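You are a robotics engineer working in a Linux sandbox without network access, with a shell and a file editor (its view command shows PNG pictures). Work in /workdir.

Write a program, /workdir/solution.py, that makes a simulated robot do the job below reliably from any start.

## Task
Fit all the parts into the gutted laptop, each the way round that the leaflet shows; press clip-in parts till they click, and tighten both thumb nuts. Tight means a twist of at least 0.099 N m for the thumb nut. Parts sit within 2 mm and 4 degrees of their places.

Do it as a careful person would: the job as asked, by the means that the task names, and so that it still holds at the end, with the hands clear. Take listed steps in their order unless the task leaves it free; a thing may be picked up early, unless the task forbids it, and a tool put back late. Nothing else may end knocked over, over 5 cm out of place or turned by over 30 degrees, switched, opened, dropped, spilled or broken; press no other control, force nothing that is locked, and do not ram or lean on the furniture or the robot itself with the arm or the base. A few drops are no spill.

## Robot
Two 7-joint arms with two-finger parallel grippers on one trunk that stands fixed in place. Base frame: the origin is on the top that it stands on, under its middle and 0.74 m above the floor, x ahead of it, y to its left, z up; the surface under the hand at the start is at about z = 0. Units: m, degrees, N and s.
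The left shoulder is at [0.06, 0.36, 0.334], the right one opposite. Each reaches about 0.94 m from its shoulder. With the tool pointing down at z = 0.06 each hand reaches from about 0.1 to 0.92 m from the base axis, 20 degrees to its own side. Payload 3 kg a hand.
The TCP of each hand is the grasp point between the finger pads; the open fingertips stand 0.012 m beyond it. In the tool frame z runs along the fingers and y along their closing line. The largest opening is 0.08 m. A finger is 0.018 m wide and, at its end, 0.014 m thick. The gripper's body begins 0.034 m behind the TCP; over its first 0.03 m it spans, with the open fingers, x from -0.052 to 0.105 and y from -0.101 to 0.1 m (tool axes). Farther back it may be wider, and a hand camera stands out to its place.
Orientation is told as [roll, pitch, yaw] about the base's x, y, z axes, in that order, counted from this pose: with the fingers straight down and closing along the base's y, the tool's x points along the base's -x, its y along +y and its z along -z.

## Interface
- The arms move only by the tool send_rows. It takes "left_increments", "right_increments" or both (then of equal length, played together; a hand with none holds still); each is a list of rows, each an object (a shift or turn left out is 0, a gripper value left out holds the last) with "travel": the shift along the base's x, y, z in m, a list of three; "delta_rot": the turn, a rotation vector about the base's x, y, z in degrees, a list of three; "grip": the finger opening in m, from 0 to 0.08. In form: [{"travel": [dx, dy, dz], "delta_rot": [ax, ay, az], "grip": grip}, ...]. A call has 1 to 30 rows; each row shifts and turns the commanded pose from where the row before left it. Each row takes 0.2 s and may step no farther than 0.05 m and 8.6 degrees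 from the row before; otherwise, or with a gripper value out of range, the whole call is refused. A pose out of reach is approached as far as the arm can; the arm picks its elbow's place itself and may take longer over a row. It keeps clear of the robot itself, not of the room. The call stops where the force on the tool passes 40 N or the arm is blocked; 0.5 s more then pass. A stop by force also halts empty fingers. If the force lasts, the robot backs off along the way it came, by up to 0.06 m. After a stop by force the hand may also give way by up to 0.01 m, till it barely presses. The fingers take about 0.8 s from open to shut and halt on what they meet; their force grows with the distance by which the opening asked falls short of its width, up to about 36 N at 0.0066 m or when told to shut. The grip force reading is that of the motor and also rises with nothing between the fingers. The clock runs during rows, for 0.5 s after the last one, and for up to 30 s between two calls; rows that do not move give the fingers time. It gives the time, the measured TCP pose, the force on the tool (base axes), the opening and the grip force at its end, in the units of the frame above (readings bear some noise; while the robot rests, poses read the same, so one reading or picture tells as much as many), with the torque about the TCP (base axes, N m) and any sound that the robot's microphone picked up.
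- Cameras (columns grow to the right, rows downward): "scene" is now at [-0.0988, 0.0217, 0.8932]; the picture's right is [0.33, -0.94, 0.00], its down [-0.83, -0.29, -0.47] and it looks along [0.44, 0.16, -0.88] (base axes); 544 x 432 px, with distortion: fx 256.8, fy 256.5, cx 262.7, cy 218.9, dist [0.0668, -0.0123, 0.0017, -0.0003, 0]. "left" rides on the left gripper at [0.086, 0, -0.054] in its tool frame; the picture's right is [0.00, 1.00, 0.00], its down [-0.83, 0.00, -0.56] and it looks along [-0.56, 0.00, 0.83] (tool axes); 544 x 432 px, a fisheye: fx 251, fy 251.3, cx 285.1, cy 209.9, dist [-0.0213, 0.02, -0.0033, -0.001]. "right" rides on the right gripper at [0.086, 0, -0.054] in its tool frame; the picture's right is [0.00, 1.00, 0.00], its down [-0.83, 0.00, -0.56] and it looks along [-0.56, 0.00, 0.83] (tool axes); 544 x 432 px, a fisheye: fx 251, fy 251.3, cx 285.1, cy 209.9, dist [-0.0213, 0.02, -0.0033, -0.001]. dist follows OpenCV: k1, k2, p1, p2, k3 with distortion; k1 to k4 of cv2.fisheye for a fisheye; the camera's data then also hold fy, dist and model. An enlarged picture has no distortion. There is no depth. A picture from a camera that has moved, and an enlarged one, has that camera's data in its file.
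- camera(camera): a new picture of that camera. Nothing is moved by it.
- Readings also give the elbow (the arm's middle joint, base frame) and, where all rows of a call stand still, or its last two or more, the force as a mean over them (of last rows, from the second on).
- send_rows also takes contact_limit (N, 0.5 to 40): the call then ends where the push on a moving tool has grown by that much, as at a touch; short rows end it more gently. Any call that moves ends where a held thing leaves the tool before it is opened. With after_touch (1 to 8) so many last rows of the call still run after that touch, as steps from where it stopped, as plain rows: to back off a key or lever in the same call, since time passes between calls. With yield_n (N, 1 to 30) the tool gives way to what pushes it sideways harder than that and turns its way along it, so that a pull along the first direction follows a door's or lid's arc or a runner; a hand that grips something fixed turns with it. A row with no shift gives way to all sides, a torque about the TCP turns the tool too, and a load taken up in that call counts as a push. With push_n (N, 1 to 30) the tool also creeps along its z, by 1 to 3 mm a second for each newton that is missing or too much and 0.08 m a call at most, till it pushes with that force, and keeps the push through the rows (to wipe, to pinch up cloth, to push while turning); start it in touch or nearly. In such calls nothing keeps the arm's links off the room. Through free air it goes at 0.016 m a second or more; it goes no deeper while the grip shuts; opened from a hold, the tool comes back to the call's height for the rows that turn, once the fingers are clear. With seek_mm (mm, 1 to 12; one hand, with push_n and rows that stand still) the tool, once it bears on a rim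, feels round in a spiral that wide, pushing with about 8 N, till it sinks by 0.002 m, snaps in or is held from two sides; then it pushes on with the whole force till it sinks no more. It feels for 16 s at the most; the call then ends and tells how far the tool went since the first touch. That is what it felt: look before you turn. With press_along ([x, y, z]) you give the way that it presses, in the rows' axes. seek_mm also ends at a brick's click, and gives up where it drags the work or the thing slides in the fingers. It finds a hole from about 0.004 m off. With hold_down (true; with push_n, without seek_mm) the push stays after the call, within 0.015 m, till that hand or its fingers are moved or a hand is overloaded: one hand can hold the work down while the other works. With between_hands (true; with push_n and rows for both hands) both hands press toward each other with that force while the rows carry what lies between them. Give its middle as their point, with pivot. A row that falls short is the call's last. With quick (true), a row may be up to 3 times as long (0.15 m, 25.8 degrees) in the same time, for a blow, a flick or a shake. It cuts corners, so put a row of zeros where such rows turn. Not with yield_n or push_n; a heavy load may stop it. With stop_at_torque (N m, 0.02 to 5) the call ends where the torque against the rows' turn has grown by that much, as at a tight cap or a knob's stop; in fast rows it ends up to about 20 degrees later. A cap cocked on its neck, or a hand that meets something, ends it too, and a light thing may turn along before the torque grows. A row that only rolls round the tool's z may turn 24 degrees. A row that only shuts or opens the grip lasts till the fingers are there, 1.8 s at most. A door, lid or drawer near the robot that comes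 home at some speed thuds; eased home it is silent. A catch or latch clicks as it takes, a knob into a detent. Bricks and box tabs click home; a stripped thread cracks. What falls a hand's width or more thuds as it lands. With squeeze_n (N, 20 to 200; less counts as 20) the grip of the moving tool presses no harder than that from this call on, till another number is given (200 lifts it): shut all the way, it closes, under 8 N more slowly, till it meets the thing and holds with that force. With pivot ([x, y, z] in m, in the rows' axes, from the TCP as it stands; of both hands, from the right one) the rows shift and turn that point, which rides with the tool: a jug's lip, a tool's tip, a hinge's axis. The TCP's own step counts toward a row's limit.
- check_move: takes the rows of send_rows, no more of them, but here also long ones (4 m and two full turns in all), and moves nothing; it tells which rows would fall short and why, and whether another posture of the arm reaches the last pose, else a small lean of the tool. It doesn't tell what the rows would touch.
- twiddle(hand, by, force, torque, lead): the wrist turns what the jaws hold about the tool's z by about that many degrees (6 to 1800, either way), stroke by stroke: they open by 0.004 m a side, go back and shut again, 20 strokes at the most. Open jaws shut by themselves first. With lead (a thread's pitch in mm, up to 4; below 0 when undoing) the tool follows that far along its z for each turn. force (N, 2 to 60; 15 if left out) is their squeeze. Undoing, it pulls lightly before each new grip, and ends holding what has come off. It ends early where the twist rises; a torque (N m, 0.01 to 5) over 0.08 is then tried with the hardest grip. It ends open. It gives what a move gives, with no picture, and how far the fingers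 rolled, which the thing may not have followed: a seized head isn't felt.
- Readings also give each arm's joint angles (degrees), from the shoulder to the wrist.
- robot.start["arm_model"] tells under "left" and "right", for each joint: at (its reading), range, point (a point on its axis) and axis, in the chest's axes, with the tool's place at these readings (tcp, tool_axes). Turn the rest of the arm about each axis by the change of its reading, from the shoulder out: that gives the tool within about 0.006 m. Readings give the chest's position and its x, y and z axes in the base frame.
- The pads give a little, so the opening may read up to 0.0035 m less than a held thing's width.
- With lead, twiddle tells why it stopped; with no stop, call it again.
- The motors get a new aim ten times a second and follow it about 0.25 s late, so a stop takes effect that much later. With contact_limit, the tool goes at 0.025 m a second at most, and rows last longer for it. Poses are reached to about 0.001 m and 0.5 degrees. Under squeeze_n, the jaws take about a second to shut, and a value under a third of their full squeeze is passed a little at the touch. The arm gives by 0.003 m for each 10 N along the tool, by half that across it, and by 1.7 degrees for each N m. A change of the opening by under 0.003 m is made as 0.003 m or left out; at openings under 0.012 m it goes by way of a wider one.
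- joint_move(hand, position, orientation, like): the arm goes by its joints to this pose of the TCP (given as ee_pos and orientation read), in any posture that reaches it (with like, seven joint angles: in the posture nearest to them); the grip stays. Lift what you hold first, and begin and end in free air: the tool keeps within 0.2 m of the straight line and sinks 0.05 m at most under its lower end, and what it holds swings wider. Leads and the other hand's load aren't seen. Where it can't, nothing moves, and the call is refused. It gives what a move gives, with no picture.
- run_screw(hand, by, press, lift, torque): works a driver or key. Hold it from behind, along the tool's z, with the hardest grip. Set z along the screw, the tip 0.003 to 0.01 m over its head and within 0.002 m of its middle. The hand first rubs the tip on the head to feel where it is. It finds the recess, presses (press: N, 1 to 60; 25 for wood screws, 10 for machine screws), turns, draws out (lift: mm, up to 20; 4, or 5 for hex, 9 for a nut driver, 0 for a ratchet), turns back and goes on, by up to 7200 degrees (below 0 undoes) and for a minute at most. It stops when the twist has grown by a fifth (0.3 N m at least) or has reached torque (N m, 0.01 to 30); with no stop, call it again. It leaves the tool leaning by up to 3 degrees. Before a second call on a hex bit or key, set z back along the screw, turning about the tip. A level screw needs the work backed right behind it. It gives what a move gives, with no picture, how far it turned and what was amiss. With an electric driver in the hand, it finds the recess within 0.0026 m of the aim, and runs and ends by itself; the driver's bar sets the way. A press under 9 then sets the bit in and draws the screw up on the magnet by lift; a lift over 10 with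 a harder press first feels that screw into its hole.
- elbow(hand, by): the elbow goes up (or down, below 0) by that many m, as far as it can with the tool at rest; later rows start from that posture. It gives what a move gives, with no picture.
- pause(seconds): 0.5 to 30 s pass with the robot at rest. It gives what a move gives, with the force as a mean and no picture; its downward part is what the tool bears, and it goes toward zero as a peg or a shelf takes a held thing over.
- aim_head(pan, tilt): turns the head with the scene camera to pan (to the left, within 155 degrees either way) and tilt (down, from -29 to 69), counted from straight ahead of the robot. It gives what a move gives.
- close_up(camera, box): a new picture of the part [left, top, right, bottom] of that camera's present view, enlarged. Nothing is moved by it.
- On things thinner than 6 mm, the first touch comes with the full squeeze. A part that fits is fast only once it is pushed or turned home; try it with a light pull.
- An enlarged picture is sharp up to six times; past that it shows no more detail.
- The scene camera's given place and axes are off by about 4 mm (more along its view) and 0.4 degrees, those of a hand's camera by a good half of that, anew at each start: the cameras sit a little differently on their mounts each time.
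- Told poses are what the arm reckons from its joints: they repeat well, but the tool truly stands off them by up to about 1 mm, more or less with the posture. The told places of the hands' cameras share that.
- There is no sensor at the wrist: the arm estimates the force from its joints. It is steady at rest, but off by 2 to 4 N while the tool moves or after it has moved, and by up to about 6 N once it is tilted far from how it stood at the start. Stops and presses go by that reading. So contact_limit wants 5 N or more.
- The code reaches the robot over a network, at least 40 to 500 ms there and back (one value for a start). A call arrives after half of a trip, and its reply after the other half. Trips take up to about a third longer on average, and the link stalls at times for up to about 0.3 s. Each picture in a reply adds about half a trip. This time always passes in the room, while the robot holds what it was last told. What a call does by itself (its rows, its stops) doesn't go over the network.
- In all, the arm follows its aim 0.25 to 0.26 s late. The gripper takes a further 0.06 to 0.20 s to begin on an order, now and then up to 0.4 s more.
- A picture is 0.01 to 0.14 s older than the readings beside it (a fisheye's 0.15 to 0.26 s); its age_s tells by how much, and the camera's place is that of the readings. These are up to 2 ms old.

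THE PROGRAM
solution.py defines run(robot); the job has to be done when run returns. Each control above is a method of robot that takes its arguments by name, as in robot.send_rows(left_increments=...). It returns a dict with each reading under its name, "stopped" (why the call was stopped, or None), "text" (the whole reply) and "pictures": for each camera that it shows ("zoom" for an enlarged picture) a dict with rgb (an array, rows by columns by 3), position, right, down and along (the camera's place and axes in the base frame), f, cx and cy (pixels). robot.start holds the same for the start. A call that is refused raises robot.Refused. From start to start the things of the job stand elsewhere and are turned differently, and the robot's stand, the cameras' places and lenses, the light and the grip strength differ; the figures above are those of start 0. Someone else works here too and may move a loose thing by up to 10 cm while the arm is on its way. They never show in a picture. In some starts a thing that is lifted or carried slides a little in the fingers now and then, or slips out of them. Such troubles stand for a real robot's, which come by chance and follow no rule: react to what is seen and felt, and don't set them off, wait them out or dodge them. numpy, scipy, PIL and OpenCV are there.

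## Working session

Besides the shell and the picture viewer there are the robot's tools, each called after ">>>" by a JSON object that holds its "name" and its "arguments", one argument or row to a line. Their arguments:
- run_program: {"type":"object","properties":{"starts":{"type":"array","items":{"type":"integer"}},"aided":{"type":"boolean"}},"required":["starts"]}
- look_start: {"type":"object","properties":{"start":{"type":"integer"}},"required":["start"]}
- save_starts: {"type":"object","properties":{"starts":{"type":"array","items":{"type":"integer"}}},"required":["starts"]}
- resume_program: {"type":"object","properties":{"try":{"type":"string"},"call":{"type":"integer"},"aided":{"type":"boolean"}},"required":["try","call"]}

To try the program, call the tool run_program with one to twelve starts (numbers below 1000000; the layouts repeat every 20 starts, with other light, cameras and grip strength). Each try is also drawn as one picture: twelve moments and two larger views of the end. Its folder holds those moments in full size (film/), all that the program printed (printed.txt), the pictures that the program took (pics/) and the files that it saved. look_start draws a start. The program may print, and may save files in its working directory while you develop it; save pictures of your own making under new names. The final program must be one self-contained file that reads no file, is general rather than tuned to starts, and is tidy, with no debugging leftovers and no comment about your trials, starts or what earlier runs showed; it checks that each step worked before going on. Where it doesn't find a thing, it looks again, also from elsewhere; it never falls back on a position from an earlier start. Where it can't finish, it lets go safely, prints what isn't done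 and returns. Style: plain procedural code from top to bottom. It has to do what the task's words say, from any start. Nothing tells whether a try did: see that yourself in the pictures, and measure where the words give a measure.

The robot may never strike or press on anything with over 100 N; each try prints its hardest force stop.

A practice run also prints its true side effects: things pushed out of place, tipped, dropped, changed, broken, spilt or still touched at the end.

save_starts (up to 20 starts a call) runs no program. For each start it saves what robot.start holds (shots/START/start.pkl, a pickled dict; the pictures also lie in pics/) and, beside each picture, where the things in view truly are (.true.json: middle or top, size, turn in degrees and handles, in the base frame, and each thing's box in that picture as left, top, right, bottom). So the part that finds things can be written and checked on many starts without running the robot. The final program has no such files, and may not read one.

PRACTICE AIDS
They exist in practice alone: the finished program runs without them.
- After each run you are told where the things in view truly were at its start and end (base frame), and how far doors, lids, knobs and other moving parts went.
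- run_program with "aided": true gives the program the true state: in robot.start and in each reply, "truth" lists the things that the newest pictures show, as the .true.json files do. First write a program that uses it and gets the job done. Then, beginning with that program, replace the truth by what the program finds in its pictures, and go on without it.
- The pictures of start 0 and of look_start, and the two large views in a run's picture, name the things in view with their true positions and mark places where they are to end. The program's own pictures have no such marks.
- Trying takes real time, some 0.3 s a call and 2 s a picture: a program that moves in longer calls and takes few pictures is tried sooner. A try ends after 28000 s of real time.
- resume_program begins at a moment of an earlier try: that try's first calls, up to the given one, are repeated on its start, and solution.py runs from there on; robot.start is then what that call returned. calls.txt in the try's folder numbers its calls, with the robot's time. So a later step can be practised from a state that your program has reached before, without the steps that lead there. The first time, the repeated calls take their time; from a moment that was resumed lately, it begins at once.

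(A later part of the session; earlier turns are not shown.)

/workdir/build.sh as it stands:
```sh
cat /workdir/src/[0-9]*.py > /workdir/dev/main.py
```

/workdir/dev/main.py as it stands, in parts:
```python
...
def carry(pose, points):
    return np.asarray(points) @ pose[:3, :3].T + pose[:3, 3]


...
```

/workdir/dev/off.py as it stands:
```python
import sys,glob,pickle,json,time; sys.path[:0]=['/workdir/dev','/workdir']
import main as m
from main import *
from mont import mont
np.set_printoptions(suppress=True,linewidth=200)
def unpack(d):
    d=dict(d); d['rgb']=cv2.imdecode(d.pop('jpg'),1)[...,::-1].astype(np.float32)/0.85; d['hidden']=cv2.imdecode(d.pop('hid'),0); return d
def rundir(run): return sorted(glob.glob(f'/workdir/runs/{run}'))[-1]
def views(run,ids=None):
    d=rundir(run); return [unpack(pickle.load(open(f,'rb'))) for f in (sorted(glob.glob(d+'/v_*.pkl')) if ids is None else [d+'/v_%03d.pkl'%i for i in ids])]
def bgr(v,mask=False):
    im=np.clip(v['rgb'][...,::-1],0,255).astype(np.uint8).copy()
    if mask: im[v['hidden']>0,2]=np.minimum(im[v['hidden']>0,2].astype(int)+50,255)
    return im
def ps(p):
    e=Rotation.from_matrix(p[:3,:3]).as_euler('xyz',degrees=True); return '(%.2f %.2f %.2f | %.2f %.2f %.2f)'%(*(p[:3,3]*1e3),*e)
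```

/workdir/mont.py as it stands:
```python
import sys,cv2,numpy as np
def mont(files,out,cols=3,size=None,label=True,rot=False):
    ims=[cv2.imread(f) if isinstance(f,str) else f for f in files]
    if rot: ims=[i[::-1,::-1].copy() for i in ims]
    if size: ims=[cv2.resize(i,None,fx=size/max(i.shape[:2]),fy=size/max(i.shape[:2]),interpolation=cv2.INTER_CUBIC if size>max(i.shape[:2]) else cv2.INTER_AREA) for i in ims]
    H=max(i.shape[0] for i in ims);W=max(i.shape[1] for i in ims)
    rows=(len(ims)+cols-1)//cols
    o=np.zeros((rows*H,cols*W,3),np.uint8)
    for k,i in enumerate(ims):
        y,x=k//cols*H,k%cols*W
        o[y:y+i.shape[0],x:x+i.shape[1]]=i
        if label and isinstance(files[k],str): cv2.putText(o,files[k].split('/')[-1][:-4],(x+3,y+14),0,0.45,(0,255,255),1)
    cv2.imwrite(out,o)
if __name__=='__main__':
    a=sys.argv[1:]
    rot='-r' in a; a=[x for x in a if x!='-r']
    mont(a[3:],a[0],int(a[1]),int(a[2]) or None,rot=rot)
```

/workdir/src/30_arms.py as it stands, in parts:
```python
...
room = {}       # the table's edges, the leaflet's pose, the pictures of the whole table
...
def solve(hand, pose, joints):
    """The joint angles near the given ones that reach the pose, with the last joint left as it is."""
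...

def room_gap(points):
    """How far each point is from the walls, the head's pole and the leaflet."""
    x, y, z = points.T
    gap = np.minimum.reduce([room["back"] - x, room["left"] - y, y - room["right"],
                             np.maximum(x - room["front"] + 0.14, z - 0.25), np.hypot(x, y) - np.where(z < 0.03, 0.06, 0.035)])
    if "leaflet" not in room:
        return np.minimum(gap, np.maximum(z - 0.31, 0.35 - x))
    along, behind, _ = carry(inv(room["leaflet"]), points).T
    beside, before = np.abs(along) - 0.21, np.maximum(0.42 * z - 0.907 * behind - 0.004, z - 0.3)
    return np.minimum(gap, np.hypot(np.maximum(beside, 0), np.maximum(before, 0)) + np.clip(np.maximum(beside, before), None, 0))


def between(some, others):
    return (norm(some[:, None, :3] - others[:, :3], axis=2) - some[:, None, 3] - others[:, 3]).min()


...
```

```bash
cd /workdir; cut -c1-260 runs/016_start9/log.txt | head -40; python - <<'E'
import sys; sys.path.insert(0,'dev')
from off import *
mont([bgr(v,1) for v in views('016_start9')],'pics/a.png',4,480)
E
```

```text
   7     3 send_rows left   t 7.9 [0.3068, 0.4486, 0.3596] [0.0, -0.1, -0.1] F [0.4, -0.4, -1.7] gap 0.08 gf 0.1  left joints allow a turn about the tool's z of: [250.0, -200.0]
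   8     3 send_rows right   t 9.2 [0.5319, 0.0061, 0.3603] [0.0, 0.0, 0.0] F [-3.5, -0.1, -0.5] gap 0.08 gf 0.1  right joints allow a turn about the tool's z of: [80.0, -250.0]
   9     3 joint_move right  0.0 t 11.8 [0.5229, -0.3273, 0.3795] [-1.1, -0.4, -14.8] F [-2.3, -1.4, -0.8] gap 0.08 gf 0.1  
  10     4 joint_move right  1.0 t 13.6 [0.3465, -0.5241, 0.4005] [0.1, -0.1, -30.1] F [-0.8, 0.0, -1.8] gap 0.08 gf 0.1  
  11     4 joint_move left  0.0 t 15.2 [0.3464, 0.4996, 0.3597] [9.8, -0.3, 5.8] F [0.4, 0.2, 0.1] gap 0.08 gf 0.1  
  12     5 joint_move left  1.0 t 16.6 [0.391, 0.5522, 0.3602] [14.3, 2.6, 7.1] F [-0.6, -0.8, 0.5] gap 0.08 gf 0.1  
  13     5 joint_move left  1.0 t 18.4 [0.4862, 0.674, 0.3602] [8.2, 3.8, 3.0] F [1.9, 0.0, 2.5] gap 0.08 gf 0.1  
  14     6 joint_move left  1.0 t 20.3 [0.5392, 0.84, 0.3602] [-0.1, -2.0, -1.2] F [1.3, -1.0, -0.6] gap 0.08 gf 0.1  
  15     6 joint_move left  2.0 t 22.5 [0.5429, 0.9521, 0.3604] [0.0, -0.1, -8.2] F [-1.1, 0.2, 0.0] gap 0.08 gf 0.0  
  16     7 picture 0 left [0.53  0.954 0.   ] 0.27
  17     7 joint_move left  0.0 t 25.6 [0.1458, 0.9666, 0.3607] [-0.2, -0.2, 81.8] F [0.4, 2.4, 0.3] gap 0.08 gf 0.0  
  18     8 picture 1 left [0.144 0.954 0.   ] 0.27
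  19     8 joint_move left  8.0 t 29.0 [0.5403, 0.6815, 0.3604] [0.2, -0.1, 33.7] F [2.3, -0.2, -0.5] gap 0.08 gf 0.2  
  20     9 picture 2 left [0.53  0.673 0.   ] 0.27
  21     9 joint_move left  1.0 t 30.9 [0.3241, 0.7326, 0.3599] [1.5, -0.1, 54.4] F [2.1, 0.1, 0.4] gap 0.08 gf 0.1  
  22    10 joint_move left  2.0 t 32.6 [0.1464, 0.6862, 0.36] [0.1, 0.2, 75.0] F [1.0, 0.3, -0.8] gap 0.08 gf 0.2  
  23    10 picture 3 left [0.144 0.673 0.   ] 0.27
  24    11 joint_move left  0.0 t 35.9 [0.5431, 0.3937, 0.3594] [0.0, 0.2, 4.0] F [2.2, 0.6, -0.5] gap 0.08 gf 0.0  
  25    12 picture 4 left [0.53  0.392 0.   ] 0.27
  26    12 joint_move left  1.0 t 38.6 [0.4109, 0.3981, 0.3595] [-0.1, 0.1, 5.9] F [0.9, -0.2, -0.1] gap 0.08 gf 0.0  
  27    12 joint_move left  1.0 t 40.2 [0.2969, 0.3944, 0.3599] [0.1, -0.2, 8.2] F [0.3, 0.0, 0.8] gap 0.08 gf 0.0  
  28    13 picture 5 left [0.284 0.392 0.   ] 0.27
  29    13 joint_move left  0.0 t 42.6 [0.4362, 0.2949, 0.36] [0.1, -0.1, -9.6] F [1.2, -1.0, 1.3] gap 0.08 gf 0.1  
  30    14 joint_move left  3.0 t 44.5 [0.5414, 0.1053, 0.3602] [0.0, 0.0, -27.7] F [-0.3, 0.5, 1.4] gap 0.08 gf 0.1  
  31    14 picture 6 left [0.53  0.112 0.   ] 0.27
  32    15 joint_move left  1.0 t 46.7 [0.3223, 0.0531, 0.3597] [0.7, -0.1, -49.1] F [0.2, 0.3, 0.1] gap 0.08 gf 0.0  
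  33    15 joint_move left  2.0 t 48.4 [0.1475, 0.0989, 0.36] [0.2, -0.1, -71.6] F [2.2, 0.1, -0.2] gap 0.08 gf 0.1  
  34    16 picture 7 left [0.144 0.112 0.   ] 0.27
  35    17 joint_move left  1.0 t 53.6 [0.1731, 0.6704, 0.3999] [0.0, -0.1, 70.1] F [-0.1, 0.0, 0.4] gap 0.08 gf 0.1  
  36    17 joint_move right  0.0 t 56.0 [0.4831, -0.3888, 0.3797] [0.0, -0.1, -4.1] F [-0.2, -1.1, -1.4] gap 0.08 gf 0.0  
  37    18 joint_move right  1.0 t 57.7 [0.5416, -0.1646, 0.3599] [-0.1, 0.0, 22.3] F [-1.7, -2.1, 1.8] gap 0.08 gf 0.1  
  38    18 picture 8 right [ 0.53  -0.169  0.   ] 0.27
  39    19 joint_move right  0.0 t 60.7 [0.3112, -0.1136, 0.36] [3.0, -0.7, 47.0] F [-0.4, -2.0, -2.0] gap 0.08 gf 0.1  
  40    19 joint_move right  1.0 t 62.6 [0.1492, -0.1569, 0.3602] [0.0, 0.1, 66.3] F [0.6, -1.1, -2.0] gap 0.08 gf 0.1  
  41    20 picture 9 right [ 0.144 -0.169  0.   ] 0.27
  42    20 joint_move right  0.0 t 64.7 [0.3605, -0.2013, 0.3595] [2.9, -0.4, 30.2] F [-1.0, -0.4, -1.2] gap 0.08 gf 0.0  
  43    21 joint_move right  2.0 t 67.2 [0.543, -0.4521, 0.36] [-0.2, 0.0, -11.0] F [-3.1, -0.9, -2.3] gap 0.08 gf 0.0  
  44    21 picture 10 right [ 0.53 -0.45  0.  ] 0.27
  45    22 joint_move right  1.0 t 69.9 [0.4117, -0.4625, 0.3604] [0.2, 0.0, -16.4] F [-1.7, -1.6, -2.1] gap 0.08 gf 0.0  
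  46    22 joint_move right  0.0 t 71.5 [0.2961, -0.4545, 0.3599] [0.0, -0.2, -21.9] F [0.8, -0.9, -1.7] gap 0.08 gf 0.0  
```

View /workdir/pics/a.png

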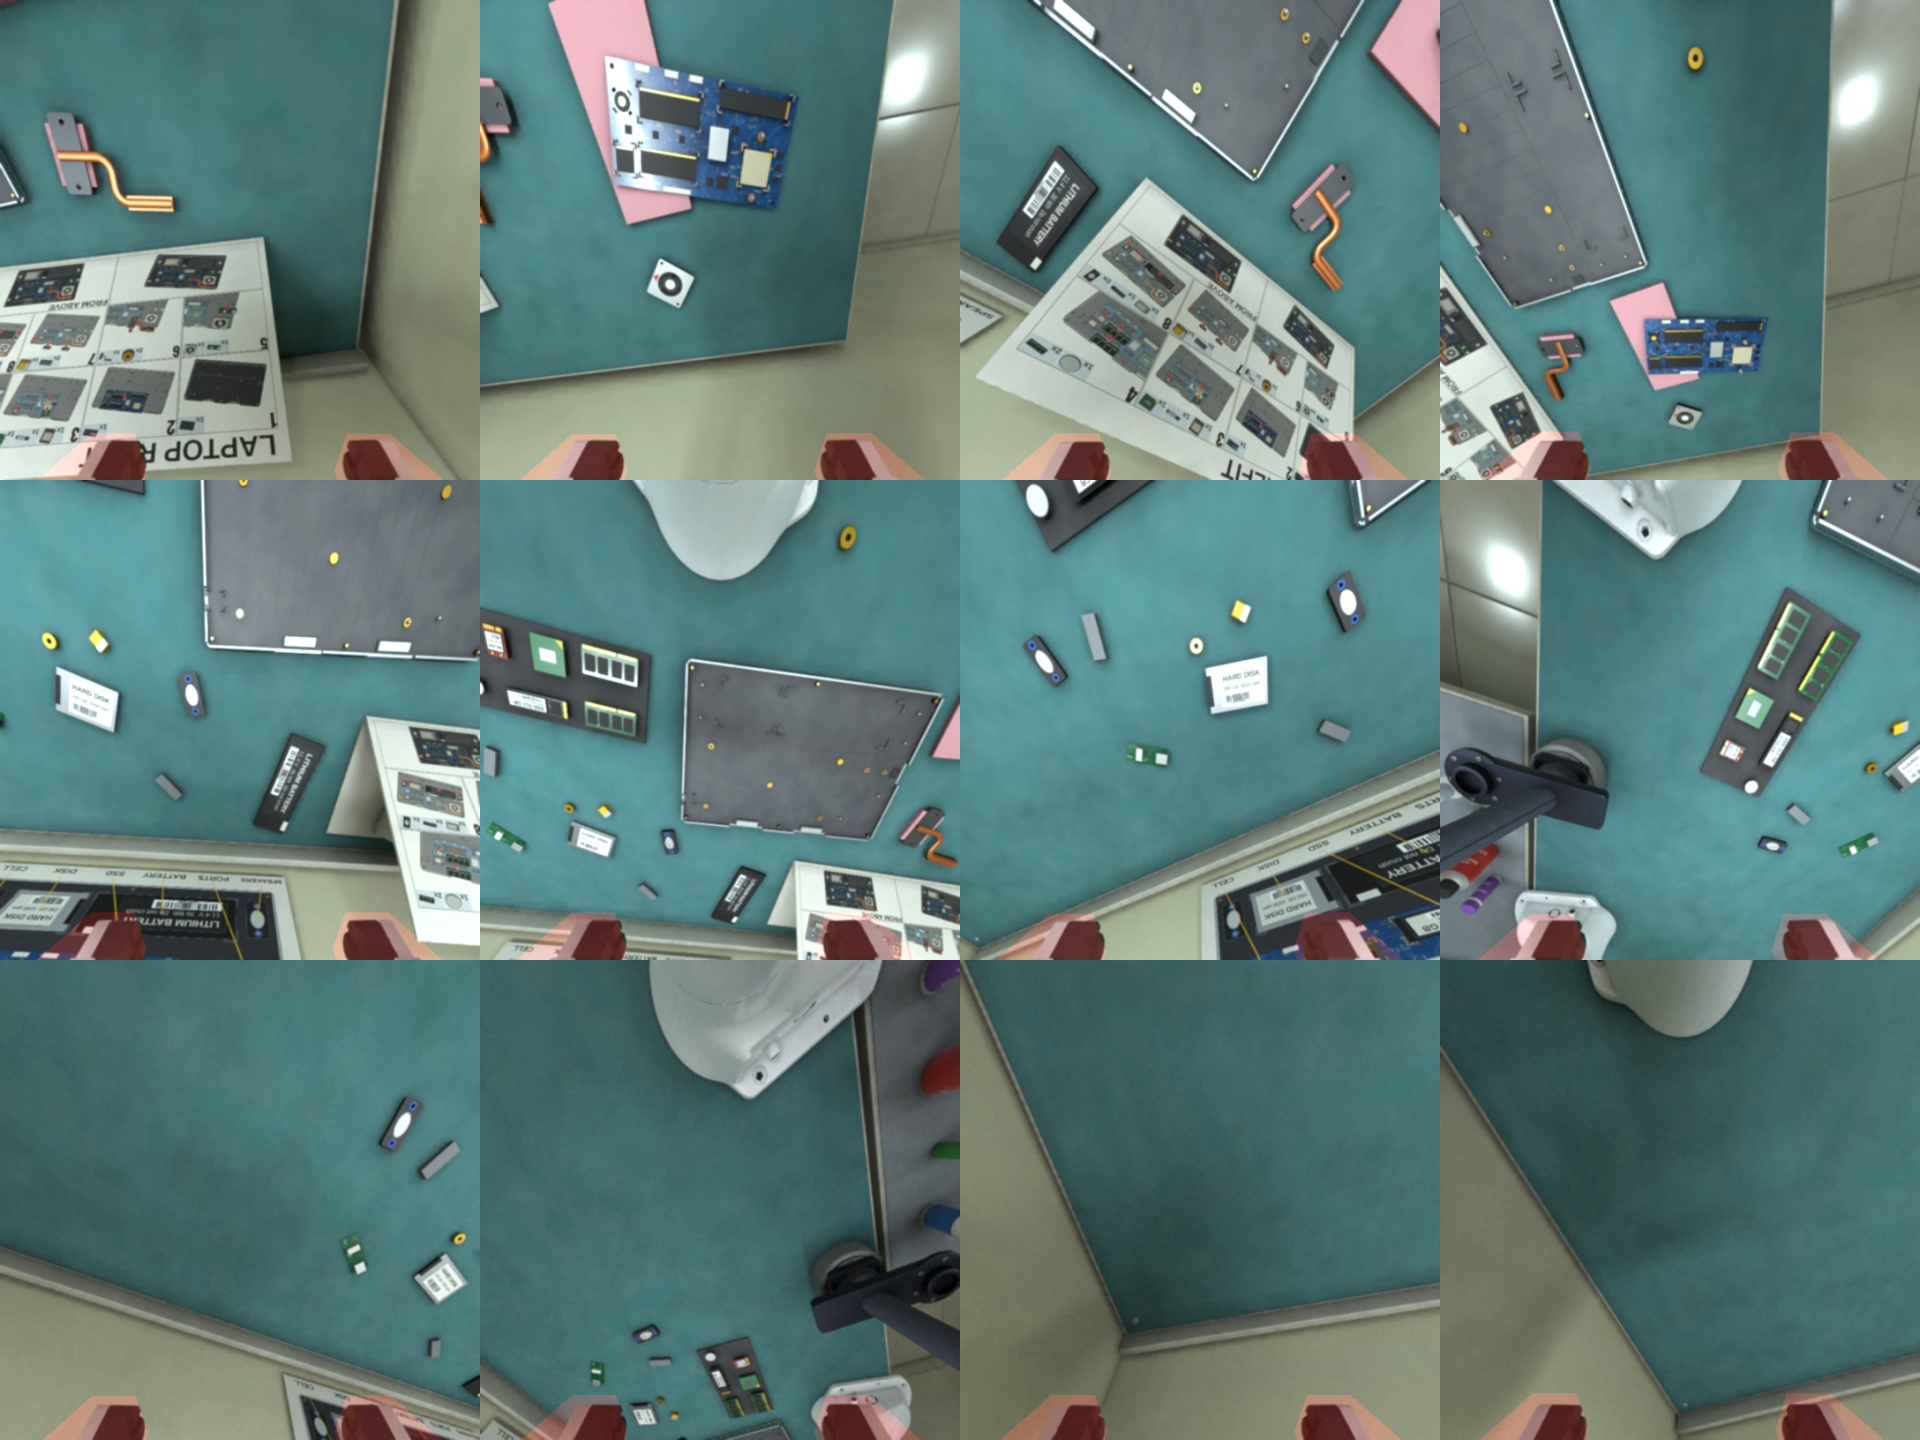

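```bash
cd /workdir; cat > dev/tri.py <<'E'
from off import *
def ray(v,uv): 
    d=v['pose'][:3,:3]@np.r_[(np.array(uv)-v['centre'])/v['f'],1]; return v['pose'][:3,3],d/norm(d)
def tri(obs):
    A=np.zeros((3,3));b=np.zeros(3);R=[ray(*o) for o in obs]
    for o,d in R: P=np.eye(3)-np.outer(d,d); A+=P;b+=P@o
    p=np.linalg.solve(A,b); return np.round(p,3),np.round([norm(np.cross(p-o,d)) for o,d in R],3)
def onz(v,uv,z=0):
    o,d=ray(v,uv); return np.round(o+d*(z-o[2])/d[2],3)
E
python - <<'E'
import sys; sys.path.insert(0,'dev')
from tri import *
V=views('016_start9'); k=544/480
def P(i,x,y): return V[i],((x-480*(i%4))*k,(y-480*(i//4))*k)
print(tri([P(7,1608,793),P(9,822,1332)]),tri([P(7,1603,828),P(9,812,1300)]),tri([P(7,1470,777),P(9,942,1272)]))
print('foot',[onz(*P(7,x,y)) for x,y in ((1570,739),(1607,775),(1533,760))],[onz(*P(9,x,y)) for x,y in ((850,1242),(811,1275))])
print('leaflet',tri([P(2,1146,179),P(4,367,717)]),onz(*P(2,1146,179)),onz(*P(4,367,717)),onz(*P(0,263,238)),onz(*P(2,1355,349)),'top',tri([P(2,977,379),P(4,421,944)]),'back',onz(*P(4,327,833)))
print('arm foot',[onz(*P(5,x,y)) for x,y in ((722,579),(690,570),(770,550),(815,500),(640,490))],[onz(*P(9,x,y)) for x,y in ((750,1098),(878,985),(690,1065),(655,1000))])
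print('back edge',[onz(*P(4,x,y)) for x,y in ((10,832),(200,840),(380,847))],'curb top',onz(*P(4,200,853),0.03))
mont([bgr(V[7])[200:,:300],bgr(V[9])[240:,300:]],'pics/a.png',2,700)
E
```

```text
(array([0.07 , 0.027, 0.096]), array([0.003, 0.003])) (array([ 0.072, -0.029,  0.092]), array([0.004, 0.004])) (array([-0.092, -0.005,  0.097]), array([0.001, 0.001]))
foot [array([-0.008,  0.048,  0.   ]), array([0.053, 0.011, 0.   ]), array([-0.06 , -0.001,  0.   ])] [array([-0.023, -0.047,  0.   ]), array([ 0.046, -0.017,  0.   ])]
leaflet (array([0.5  , 0.567, 0.006]), array([0.001, 0.001])) [0.501 0.566 0.   ] [0.499 0.57  0.   ] [0.519 0.987 0.   ] [0.516 0.994 0.   ] top (array([0.648, 0.563, 0.267]), array([0.001, 0.001])) back [0.692 0.562 0.   ]
arm foot [array([0.129, 0.372, 0.   ]), array([0.127, 0.336, 0.   ]), array([0.1 , 0.42, 0.  ]), array([0.06 , 0.456, 0.   ]), array([0.079, 0.282, 0.   ])] [array([ 0.061, -0.27 ,  0.   ]), array([-0.087, -0.299,  0.   ]), array([ 0.114, -0.324,  0.   ]), array([ 0.125, -0.381,  0.   ])]
back edge [array([ 0.731, -0.017,  0.   ]), array([0.724, 0.329, 0.   ]), array([0.715, 0.67 , 0.   ])] curb top [0.732 0.333 0.03 ]
```

View /workdir/pics/a.png

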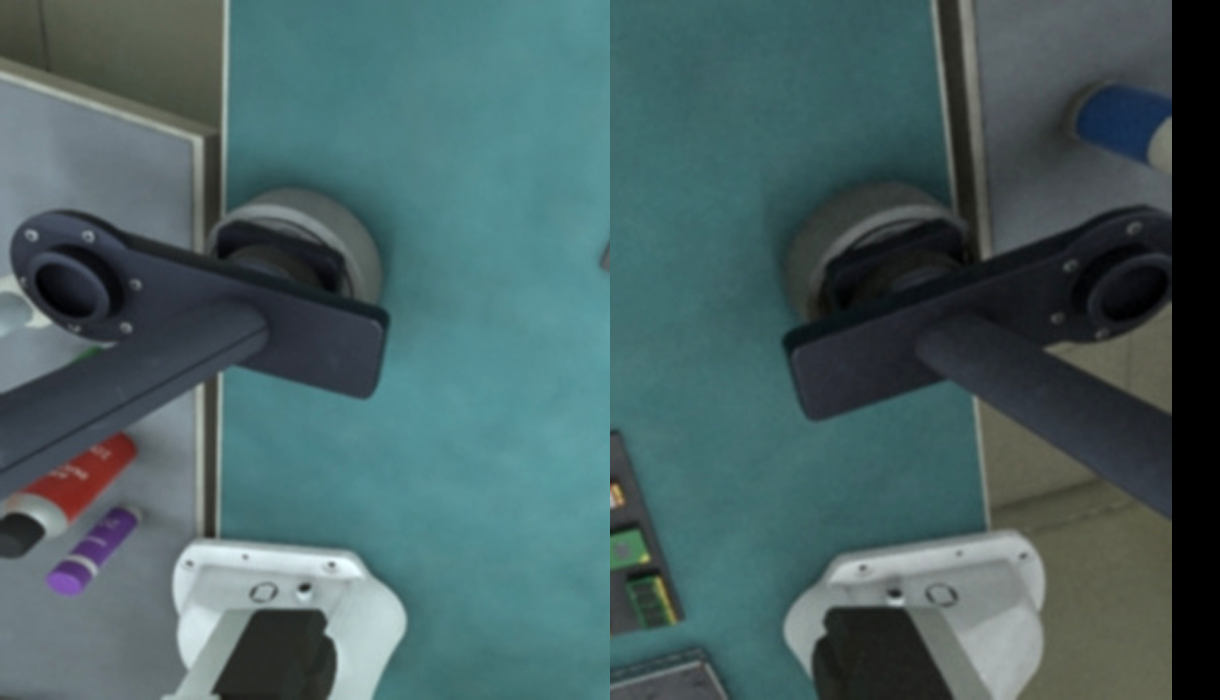

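```bash
cd /workdir; python - <<'E'
p='src/30_arms.py'; s=open(p).read()
a=s.index('def room_gap'); b=s.index('def between')
s=s[:a]+'''def outside(*gaps):
    """The distance from a body, given the distances from its faces."""
    return norm(np.maximum(gaps, 0), axis=0) + np.minimum(np.max(gaps, axis=0), 0)


def room_gap(points):
    """How far each point is from the walls, the bench behind, the head's pole and the leaflet."""
    x, y, z = points.T
    gaps = [room["back"] - x, room["left"] - y, y - room["right"], outside(x - room["front"] + 0.14, z - 0.25),
            np.hypot(x, y) - 0.028, outside(np.hypot(x, y) - 0.058, z - 0.05),
            outside(np.abs(x + 0.028) - 0.104, np.abs(y) - 0.038, np.abs(z - 0.093) - 0.014)]
    if "leaflet" in room:
        along, behind, _ = carry(inv(room["leaflet"]), points).T
        gaps.append(outside(np.abs(along) - 0.218, np.maximum(0.485 * z - 0.875 * behind - 0.006, z - 0.28)))
    else:
        gaps.append(outside(0.35 - x, z - 0.3))
    return np.min(gaps, axis=0)


'''+s[b:]
open(p,'w').write(s)
E
sh build.sh
```

```text
(no output)
```

>>> {"name": "run_program", "arguments": {
  "starts": [1,2,3,4,5,6,7,8,10]
}}

```text
start 1: the program ran to its end; ended at 61 s after 45 calls; force stops 0; side effects: none; picture: runs/017_start1/film.png
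truly, at the start (base frame, m): gutted laptop middle [0.296, 0.153, 0.009], turned -93.0 degrees; main board middle [0.177, 0.535, 0.018], turned -169.0 degrees; heat sink middle [0.379, 0.459, 0.009], turned -79.0 degrees; cooling fan middle [0.319, 0.701, 0.005], turned -114.0 degrees; port board middle [0.524, -0.017, 0.005], turned 170.0 degrees; laptop speaker middle [0.555, -0.175, 0.005], turned -68.0 degrees; laptop speaker middle [0.359, -0.115, 0.005], turned 141.0 degrees; processor middle [0.145, -0.186, 0.015], turned -66.0 degrees; ram module middle [0.11, -0.121, 0.016], turned -66.0 degrees; ram module middle [0.167, -0.096, 0.016], turned -66.0 degrees; solid state stick middle [0.208, -0.185, 0.016], turned -66.0 degrees; wifi card middle [0.169, -0.241, 0.016], turned -66.0 degrees; coin cell middle [0.233, -0.252, 0.016], turned -66.0 degrees; thumb nut middle [0.384, -0.172, 0.005], turned 27.0 degrees; thumb nut middle [0.446, -0.064, 0.005], turned -48.0 degrees; hinge cover middle [0.443, -0.186, 0.005], turned 112.0 degrees
truly, at the end (base frame, m): gutted laptop middle [0.296, 0.153, 0.009], turned -93.0 degrees; main board middle [0.177, 0.535, 0.018], turned -169.0 degrees; heat sink middle [0.379, 0.459, 0.009], turned -79.0 degrees; cooling fan middle [0.319, 0.701, 0.005], turned -114.0 degrees; port board middle [0.524, -0.017, 0.005], turned 170.0 degrees; laptop speaker middle [0.555, -0.175, 0.005], turned -68.0 degrees; laptop speaker middle [0.359, -0.115, 0.005], turned 141.0 degrees; processor middle [0.145, -0.186, 0.015], turned -66.0 degrees; ram module middle [0.11, -0.121, 0.016], turned -66.0 degrees; ram module middle [0.167, -0.096, 0.016], turned -66.0 degrees; solid state stick middle [0.208, -0.185, 0.016],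 turned -66.0 degrees; wifi card middle [0.169, -0.241, 0.016], turned -66.0 degrees; coin cell middle [0.233, -0.252, 0.016], turned -66.0 degrees; thumb nut middle [0.384, -0.172, 0.005], turned 27.0 degrees; thumb nut middle [0.446, -0.064, 0.005], turned -48.0 degrees; hinge cover middle [0.443, -0.186, 0.005], turned 112.0 degrees

start 2: the program ran to its end; ended at 63 s after 44 calls; force stops 0; side effects: none; picture: runs/017_start2/film.png
truly, at the start (base frame, m): gutted laptop middle [0.315, 0.211, 0.009], turned -88.0 degrees; main board middle [0.353, 0.708, 0.017], turned 1.0 degrees; heat sink middle [0.417, 0.508, 0.009], turned -125.0 degrees; port board middle [0.65, -0.04, 0.005], turned 178.0 degrees; laptop speaker middle [0.658, -0.126, 0.005], turned 117.0 degrees; laptop speaker middle [0.503, 0.012, 0.005], turned 105.0 degrees; processor middle [0.247, -0.118, 0.015], turned -91.0 degrees; ram module middle [0.243, -0.044, 0.016], turned -91.0 degrees; ram module middle [0.305, -0.046, 0.016], turned -91.0 degrees; solid state stick middle [0.305, -0.144, 0.016], turned -91.0 degrees; wifi card middle [0.246, -0.178, 0.016], turned -91.0 degrees; coin cell middle [0.299, -0.216, 0.016], turned -91.0 degrees; thumb nut middle [0.132, 0.273, 0.005], turned -169.0 degrees; thumb nut middle [0.513, 0.163, 0.005], turned -116.0 degrees; charging jack middle [0.18, -0.006, 0.006], turned 133.0 degrees; hinge cover middle [0.407, -0.112, 0.005], turned 74.0 degrees
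truly, at the end (base frame, m): gutted laptop middle [0.315, 0.211, 0.009], turned -88.0 degrees; main board middle [0.353, 0.708, 0.017], turned 1.0 degrees; heat sink middle [0.417, 0.508, 0.009], turned -125.0 degrees; port board middle [0.65, -0.04, 0.005], turned 178.0 degrees; laptop speaker middle [0.658, -0.126, 0.005], turned 117.0 degrees; laptop speaker middle [0.503, 0.012, 0.005], turned 105.0 degrees; processor middle [0.247, -0.118, 0.015], turned -91.0 degrees; ram module middle [0.243, -0.044, 0.016], turned -91.0 degrees; ram module middle [0.305, -0.046, 0.016], turned -91.0 degrees; solid state stick middle [0.305, -0.144, 0.016], turned -91.0 degrees; wifi card middle [0.246, -0.178, 0.016], turned -91.0 degrees; coin cell middle [0.299, -0.216, 0.016], turned -91.0 degrees; thumb nut middle [0.132, 0.273, 0.005], turned -169.0 degrees; thumb nut middle [0.513, 0.163, 0.005], turned -116.0 degrees; charging jack middle [0.18, -0.006, 0.006], turned 133.0 degrees; hinge cover middle [0.407, -0.112, 0.005], turned 74.0 degrees

start 3: the program ran to its end; ended at 74 s after 45 calls; force stops 0; side effects: none; picture: runs/017_start3/film.png
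truly, at the start (base frame, m): gutted laptop middle [0.313, 0.307, 0.009], turned -84.0 degrees; main board middle [0.37, 0.798, 0.015], turned -62.0 degrees; heat sink middle [0.399, 0.591, 0.009], turned -76.0 degrees; cooling fan middle [0.395, 0.715, 0.005], turned -86.0 degrees; port board middle [0.19, -0.179, 0.005], turned -180.0 degrees; laptop speaker middle [0.672, 0.173, 0.005], turned 44.0 degrees; laptop speaker middle [0.474, -0.061, 0.005], turned -111.0 degrees; processor middle [0.252, -0.027, 0.015], turned -89.0 degrees; ram module middle [0.244, 0.047, 0.016], turned -89.0 degrees; ram module middle [0.306, 0.048, 0.016], turned -89.0 degrees; solid state stick middle [0.31, -0.05, 0.016], turned -89.0 degrees; wifi card middle [0.253, -0.087, 0.016], turned -89.0 degrees; coin cell middle [0.307, -0.122, 0.016], turned -89.0 degrees; thumb nut middle [0.564, 0.029, 0.005], turned 115.0 degrees; thumb nut middle [0.391, -0.169, 0.005], turned 146.0 degrees; charging jack middle [0.525, 0.044, 0.006], turned -143.0 degrees
truly, at the end (base frame, m): gutted laptop middle [0.313, 0.307, 0.009], turned -84.0 degrees; main board middle [0.37, 0.798, 0.015], turned -62.0 degrees; heat sink middle [0.399, 0.591, 0.009], turned -76.0 degrees; cooling fan middle [0.395, 0.715, 0.005], turned -86.0 degrees; port board middle [0.19, -0.179, 0.005], turned -180.0 degrees; laptop speaker middle [0.672, 0.173, 0.005], turned 44.0 degrees; laptop speaker middle [0.474, -0.061, 0.005], turned -111.0 degrees; processor middle [0.252, -0.027, 0.015], turned -89.0 degrees; ram module middle [0.244, 0.047, 0.016], turned -89.0 degrees; ram module middle [0.306, 0.048, 0.016], turned -89.0 degrees; solid state stick middle [0.31, -0.05, 0.016], turned -89.0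 degrees; wifi card middle [0.253, -0.087, 0.016], turned -89.0 degrees; coin cell middle [0.307, -0.122, 0.016], turned -89.0 degrees; thumb nut middle [0.564, 0.029, 0.005], turned 115.0 degrees; thumb nut middle [0.391, -0.169, 0.005], turned 146.0 degrees; charging jack middle [0.525, 0.044, 0.006], turned -143.0 degrees

start 4: the program ran to its end; ended at 78 s after 48 calls; force stops 0; side effects: none; picture: runs/017_start4/film.png
truly, at the start (base frame, m): gutted laptop middle [0.311, 0.165, 0.009], turned -94.0 degrees; main board middle [0.307, 0.627, 0.014], turned -21.0 degrees; heat sink middle [0.41, 0.435, 0.009], turned -90.0 degrees; cooling fan middle [0.569, 0.655, 0.005], turned 179.0 degrees; port board middle [0.564, 0.02, 0.005], turned 19.0 degrees; laptop speaker middle [0.573, -0.117, 0.005], turned -97.0 degrees; laptop speaker middle [0.385, -0.123, 0.005], turned -72.0 degrees; processor middle [0.234, -0.148, 0.015], turned -94.0 degrees; ram module middle [0.233, -0.074, 0.016], turned -94.0 degrees; ram module middle [0.294, -0.078, 0.016], turned -94.0 degrees; solid state stick middle [0.29, -0.176, 0.016], turned -94.0 degrees; wifi card middle [0.23, -0.208, 0.016], turned -94.0 degrees; coin cell middle [0.282, -0.248, 0.016], turned -94.0 degrees; thumb nut middle [0.348, -0.046, 0.005], turned -68.0 degrees; thumb nut middle [0.155, -0.176, 0.005], turned 170.0 degrees; charging jack middle [0.651, -0.182, 0.006], turned 57.0 degrees
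truly, at the end (base frame, m): gutted laptop middle [0.311, 0.165, 0.009], turned -94.0 degrees; main board middle [0.307, 0.627, 0.014], turned -21.0 degrees; heat sink middle [0.41, 0.435, 0.009], turned -90.0 degrees; port board middle [0.564, 0.02, 0.005], turned 19.0 degrees; laptop speaker middle [0.573, -0.117, 0.005], turned -97.0 degrees; laptop speaker middle [0.385, -0.123, 0.005], turned -72.0 degrees; processor middle [0.234, -0.148, 0.015], turned -94.0 degrees; ram module middle [0.233, -0.074, 0.016], turned -94.0 degrees; ram module middle [0.294, -0.078, 0.016], turned -94.0 degrees; solid state stick middle [0.29, -0.176, 0.016], turned -94.0 degrees; wifi card middle [0.23, -0.208, 0.016], turned -94.0 degrees; coin cell middle [0.282, -0.248, 0.016], turned -94.0 degrees; thumb nut middle [0.348, -0.046, 0.005], turned -68.0 degrees; thumb nut middle [0.155, -0.176, 0.005], turned 170.0 degrees; charging jack middle [0.651, -0.182, 0.006], turned 57.0 degrees; hinge cover middle [0.561, -0.207, 0.005], turned -173.0 degrees

start 5: the program ran to its end; ended at 70 s after 48 calls; force stops 0; side effects: none; picture: runs/017_start5/film.png
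truly, at the start (base frame, m): gutted laptop middle [0.359, 0.304, 0.009], turned -89.0 degrees; main board middle [0.268, 0.786, 0.009], turned -8.0 degrees; heat sink middle [0.411, 0.62, 0.009], turned -107.0 degrees; cooling fan middle [0.449, 0.771, 0.005], turned 24.0 degrees; port board middle [0.503, -0.081, 0.005], turned 82.0 degrees; laptop speaker middle [0.569, 0.282, 0.005], turned -108.0 degrees; laptop speaker middle [0.459, -0.183, 0.005], turned 147.0 degrees; processor middle [0.251, -0.015, 0.015], turned -93.0 degrees; ram module middle [0.25, 0.06, 0.016], turned -93.0 degrees; ram module middle [0.312, 0.056, 0.016], turned -93.0 degrees; solid state stick middle [0.308, -0.042, 0.016], turned -93.0 degrees; wifi card middle [0.248, -0.074, 0.016], turned -93.0 degrees; coin cell middle [0.299, -0.114, 0.016], turned -93.0 degrees; thumb nut middle [0.171, 0.015, 0.005], turned -130.0 degrees; thumb nut middle [0.103, 0.054, 0.005], turned 43.0 degrees; charging jack middle [0.273, -0.175, 0.006], turned 55.0 degrees
truly, at the end (base frame, m): gutted laptop middle [0.359, 0.304, 0.009], turned -89.0 degrees; main board middle [0.268, 0.786, 0.009], turned -8.0 degrees; heat sink middle [0.411, 0.62, 0.009], turned -107.0 degrees; cooling fan middle [0.449, 0.771, 0.005], turned 24.0 degrees; port board middle [0.503, -0.081, 0.005], turned 82.0 degrees; laptop speaker middle [0.569, 0.282, 0.005], turned -108.0 degrees; laptop speaker middle [0.459, -0.183, 0.005], turned 147.0 degrees; processor middle [0.251, -0.015, 0.015], turned -93.0 degrees; ram module middle [0.25, 0.06, 0.016], turned -93.0 degrees; ram module middle [0.312, 0.056, 0.016], turned -93.0 degrees; solid state stick middle [0.308, -0.042, 0.016], turned -93.0 degrees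; wifi card middle [0.248, -0.074, 0.016], turned -93.0 degrees; coin cell middle [0.299, -0.114, 0.016], turned -93.0 degrees; thumb nut middle [0.171, 0.015, 0.005], turned -130.0 degrees; thumb nut middle [0.103, 0.054, 0.005], turned 43.0 degrees; charging jack middle [0.273, -0.175, 0.006], turned 55.0 degrees

start 6: the program ran to its end; ended at 61 s after 43 calls; force stops 0; side effects: none; picture: runs/017_start6/film.png
truly, at the start (base frame, m): gutted laptop middle [0.331, 0.196, 0.009], turned -90.0 degrees; main board middle [0.375, 0.692, 0.015], turned 93.0 degrees; heat sink middle [0.413, 0.459, 0.009], turned -99.0 degrees; cooling fan middle [0.4, 0.6, 0.005], turned -94.0 degrees; port board middle [0.532, -0.238, 0.005], turned -174.0 degrees; laptop speaker middle [0.42, -0.231, 0.005], turned -46.0 degrees; laptop speaker middle [0.646, -0.005, 0.005], turned 156.0 degrees; processor middle [0.266, -0.12, 0.015], turned -94.0 degrees; ram module middle [0.266, -0.046, 0.016], turned -94.0 degrees; ram module middle [0.327, -0.05, 0.016], turned -94.0 degrees; solid state stick middle [0.323, -0.148, 0.016], turned -94.0 degrees; wifi card middle [0.262, -0.18, 0.016], turned -94.0 degrees; coin cell middle [0.314, -0.22, 0.016], turned -94.0 degrees; thumb nut middle [0.574, 0.012, 0.005], turned -36.0 degrees; thumb nut middle [0.051, -0.222, 0.005], turned 71.0 degrees; charging jack middle [0.643, -0.085, 0.006], turned -124.0 degrees
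truly, at the end (base frame, m): gutted laptop middle [0.331, 0.196, 0.009], turned -90.0 degrees; main board middle [0.375, 0.692, 0.015], turned 93.0 degrees; heat sink middle [0.413, 0.459, 0.009], turned -99.0 degrees; cooling fan middle [0.4, 0.6, 0.005], turned -94.0 degrees; port board middle [0.532, -0.238, 0.005], turned -174.0 degrees; laptop speaker middle [0.42, -0.231, 0.005], turned -46.0 degrees; laptop speaker middle [0.646, -0.005, 0.005], turned 156.0 degrees; processor middle [0.266, -0.12, 0.015], turned -94.0 degrees; ram module middle [0.266, -0.046, 0.016], turned -94.0 degrees; ram module middle [0.327, -0.05, 0.016], turned -94.0 degrees; solid state stick middle [0.323, -0.148, 0.016], turned -94.0 degrees; wifi card middle [0.262, -0.18, 0.016], turned -94.0 degrees; coin cell middle [0.314, -0.22, 0.016], turned -94.0 degrees; thumb nut middle [0.574, 0.012, 0.005], turned -36.0 degrees; thumb nut middle [0.051, -0.222, 0.005], turned 71.0 degrees; charging jack middle [0.643, -0.085, 0.006], turned -124.0 degrees

start 7: the program ran to its end; ended at 71 s after 44 calls; force stops 0; side effects: none; picture: runs/017_start7/film.png
truly, at the start (base frame, m): gutted laptop middle [0.331, 0.413, 0.009], turned -91.0 degrees; main board middle [0.082, 0.645, 0.009], turned -97.0 degrees; heat sink middle [0.432, 0.68, 0.009], turned -84.0 degrees; cooling fan middle [0.445, 0.82, 0.005], turned 88.0 degrees; port board middle [0.339, -0.066, 0.005], turned -7.0 degrees; laptop speaker middle [0.44, 0.046, 0.005], turned -145.0 degrees; laptop speaker middle [0.095, 0.031, 0.005], turned -57.0 degrees; processor middle [0.249, 0.088, 0.015], turned -90.0 degrees; ram module middle [0.243, 0.162, 0.016], turned -90.0 degrees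; ram module middle [0.305, 0.162, 0.016], turned -90.0 degrees; solid state stick middle [0.307, 0.064, 0.016], turned -90.0 degrees; wifi card middle [0.249, 0.028, 0.016], turned -90.0 degrees; coin cell middle [0.303, -0.008, 0.016], turned -90.0 degrees; thumb nut middle [0.128, 0.215, 0.005], turned -151.0 degrees; thumb nut middle [0.606, -0.012, 0.005], turned -149.0 degrees; charging jack middle [0.184, 0.059, 0.006], turned 53.0 degrees
truly, at the end (base frame, m): gutted laptop middle [0.331, 0.413, 0.009], turned -91.0 degrees; main board middle [0.082, 0.645, 0.009], turned -97.0 degrees; heat sink middle [0.432, 0.68, 0.009], turned -84.0 degrees; cooling fan middle [0.445, 0.82, 0.005], turned 88.0 degrees; port board middle [0.339, -0.066, 0.005], turned -7.0 degrees; laptop speaker middle [0.44, 0.046, 0.005], turned -145.0 degrees; laptop speaker middle [0.095, 0.031, 0.005], turned -57.0 degrees; processor middle [0.249, 0.088, 0.015], turned -90.0 degrees; ram module middle [0.243, 0.162, 0.016], turned -90.0 degrees; ram module middle [0.305, 0.162, 0.016], turned -90.0 degrees; solid state stick middle [0.307, 0.064, 0.016], turned -90.0 degrees; wifi card middle [0.249, 0.028, 0.016], turned -90.0 degrees; coin cell middle [0.303, -0.008, 0.016], turned -90.0 degrees; thumb nut middle [0.128, 0.215, 0.005], turned -151.0 degrees; thumb nut middle [0.606, -0.012, 0.005], turned -149.0 degrees; hinge cover middle [0.463, 0.149, 0.005], turned -145.0 degrees

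start 8: the program ran to its end; ended at 83 s after 46 calls; force stops 0; side effects: none; picture: runs/017_start8/film.png
truly, at the start (base frame, m): gutted laptop middle [0.295, 0.211, 0.009], turned -89.0 degrees; heat sink middle [0.372, 0.48, 0.009], turned -80.0 degrees; port board middle [0.448, -0.158, 0.005], turned 58.0 degrees; laptop speaker middle [0.474, -0.062, 0.005], turned 118.0 degrees; laptop speaker middle [0.111, 0.123, 0.005], turned 19.0 degrees; processor middle [0.207, -0.132, 0.015], turned -91.0 degrees; ram module middle [0.202, -0.058, 0.016], turned -91.0 degrees; ram module middle [0.264, -0.059, 0.016], turned -91.0 degrees; solid state stick middle [0.265, -0.157, 0.016], turned -91.0 degrees; wifi card middle [0.207, -0.192, 0.016], turned -91.0 degrees; coin cell middle [0.26, -0.229, 0.016], turned -91.0 degrees; thumb nut middle [0.559, 0.042, 0.005], turned 111.0 degrees; charging jack middle [0.397, -0.039, 0.006], turned -176.0 degrees; hinge cover middle [0.355, 0.007, 0.005], turned 179.0 degrees; hinge cover middle [0.299, -0.292, 0.005], turned 134.0 degrees; slim hard disk middle [0.445, -0.276, 0.004], turned 87.0 degrees
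truly, at the end (base frame, m): gutted laptop middle [0.295, 0.211, 0.009], turned -89.0 degrees; heat sink middle [0.372, 0.48, 0.009], turned -80.0 degrees; port board middle [0.448, -0.158, 0.005], turned 58.0 degrees; laptop speaker middle [0.474, -0.062, 0.005], turned 118.0 degrees; laptop speaker middle [0.111, 0.123, 0.005], turned 19.0 degrees; processor middle [0.207, -0.132, 0.015], turned -91.0 degrees; ram module middle [0.202, -0.058, 0.016], turned -91.0 degrees; ram module middle [0.264, -0.059, 0.016], turned -91.0 degrees; solid state stick middle [0.265, -0.157, 0.016], turned -91.0 degrees; wifi card middle [0.207, -0.192, 0.016], turned -91.0 degrees; thumb nut middle [0.559, 0.042, 0.005], turned 111.0 degrees; charging jack middle [0.397, -0.039, 0.006], turned -176.0 degrees; hinge cover middle [0.355, 0.007, 0.005], turned 179.0 degrees; hinge cover middle [0.299, -0.292, 0.005], turned 134.0 degrees; slim hard disk middle [0.445, -0.276, 0.004], turned 87.0 degrees; flat battery pack middle [0.462, 0.079, 0.005], turned -89.0 degrees

start 10: the program ran to its end; ended at 73 s after 46 calls; force stops 0; side effects: none; picture: runs/017_start10/film.png
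truly, at the start (base frame, m): gutted laptop middle [0.289, 0.047, 0.009], turned -90.0 degrees; main board middle [0.291, 0.545, 0.016], turned -40.0 degrees; heat sink middle [0.351, 0.315, 0.009], turned -81.0 degrees; cooling fan middle [0.345, 0.482, 0.005], turned -81.0 degrees; port board middle [0.453, -0.299, 0.005], turned 17.0 degrees; laptop speaker middle [0.353, -0.449, 0.005], turned -113.0 degrees; laptop speaker middle [0.45, -0.199, 0.005], turned 46.0 degrees; processor middle [0.204, -0.274, 0.015], turned -88.0 degrees; ram module middle [0.195, -0.2, 0.016], turned -88.0 degrees; ram module middle [0.257, -0.198, 0.016], turned -88.0 degrees; solid state stick middle [0.263, -0.295, 0.016], turned -88.0 degrees; wifi card middle [0.207, -0.334, 0.016], turned -88.0 degrees; coin cell middle [0.262, -0.368, 0.016], turned -88.0 degrees; charging jack middle [0.134, -0.081, 0.006], turned -49.0 degrees; hinge cover middle [0.074, -0.219, 0.005], turned -47.0 degrees; hinge cover middle [0.015, -0.093, 0.005], turned -140.0 degrees
truly, at the end (base frame, m): gutted laptop middle [0.289, 0.047, 0.009], turned -90.0 degrees; main board middle [0.291, 0.545, 0.016], turned -40.0 degrees; heat sink middle [0.351, 0.315, 0.009], turned -81.0 degrees; cooling fan middle [0.345, 0.482, 0.005], turned -81.0 degrees; port board middle [0.453, -0.299, 0.005], turned 17.0 degrees; laptop speaker middle [0.353, -0.449, 0.005], turned -113.0 degrees; laptop speaker middle [0.45, -0.199, 0.005], turned 46.0 degrees; processor middle [0.204, -0.274, 0.015], turned -88.0 degrees; ram module middle [0.195, -0.2, 0.016], turned -88.0 degrees; ram module middle [0.257, -0.198, 0.016], turned -88.0 degrees; solid state stick middle [0.263, -0.295, 0.016], turned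 -88.0 degrees; wifi card middle [0.207, -0.334, 0.016], turned -88.0 degrees; coin cell middle [0.262, -0.368, 0.016], turned -88.0 degrees; charging jack middle [0.134, -0.081, 0.006], turned -49.0 degrees; hinge cover middle [0.074, -0.219, 0.005], turned -47.0 degrees; hinge cover middle [0.015, -0.093, 0.005], turned -140.0 degrees
```

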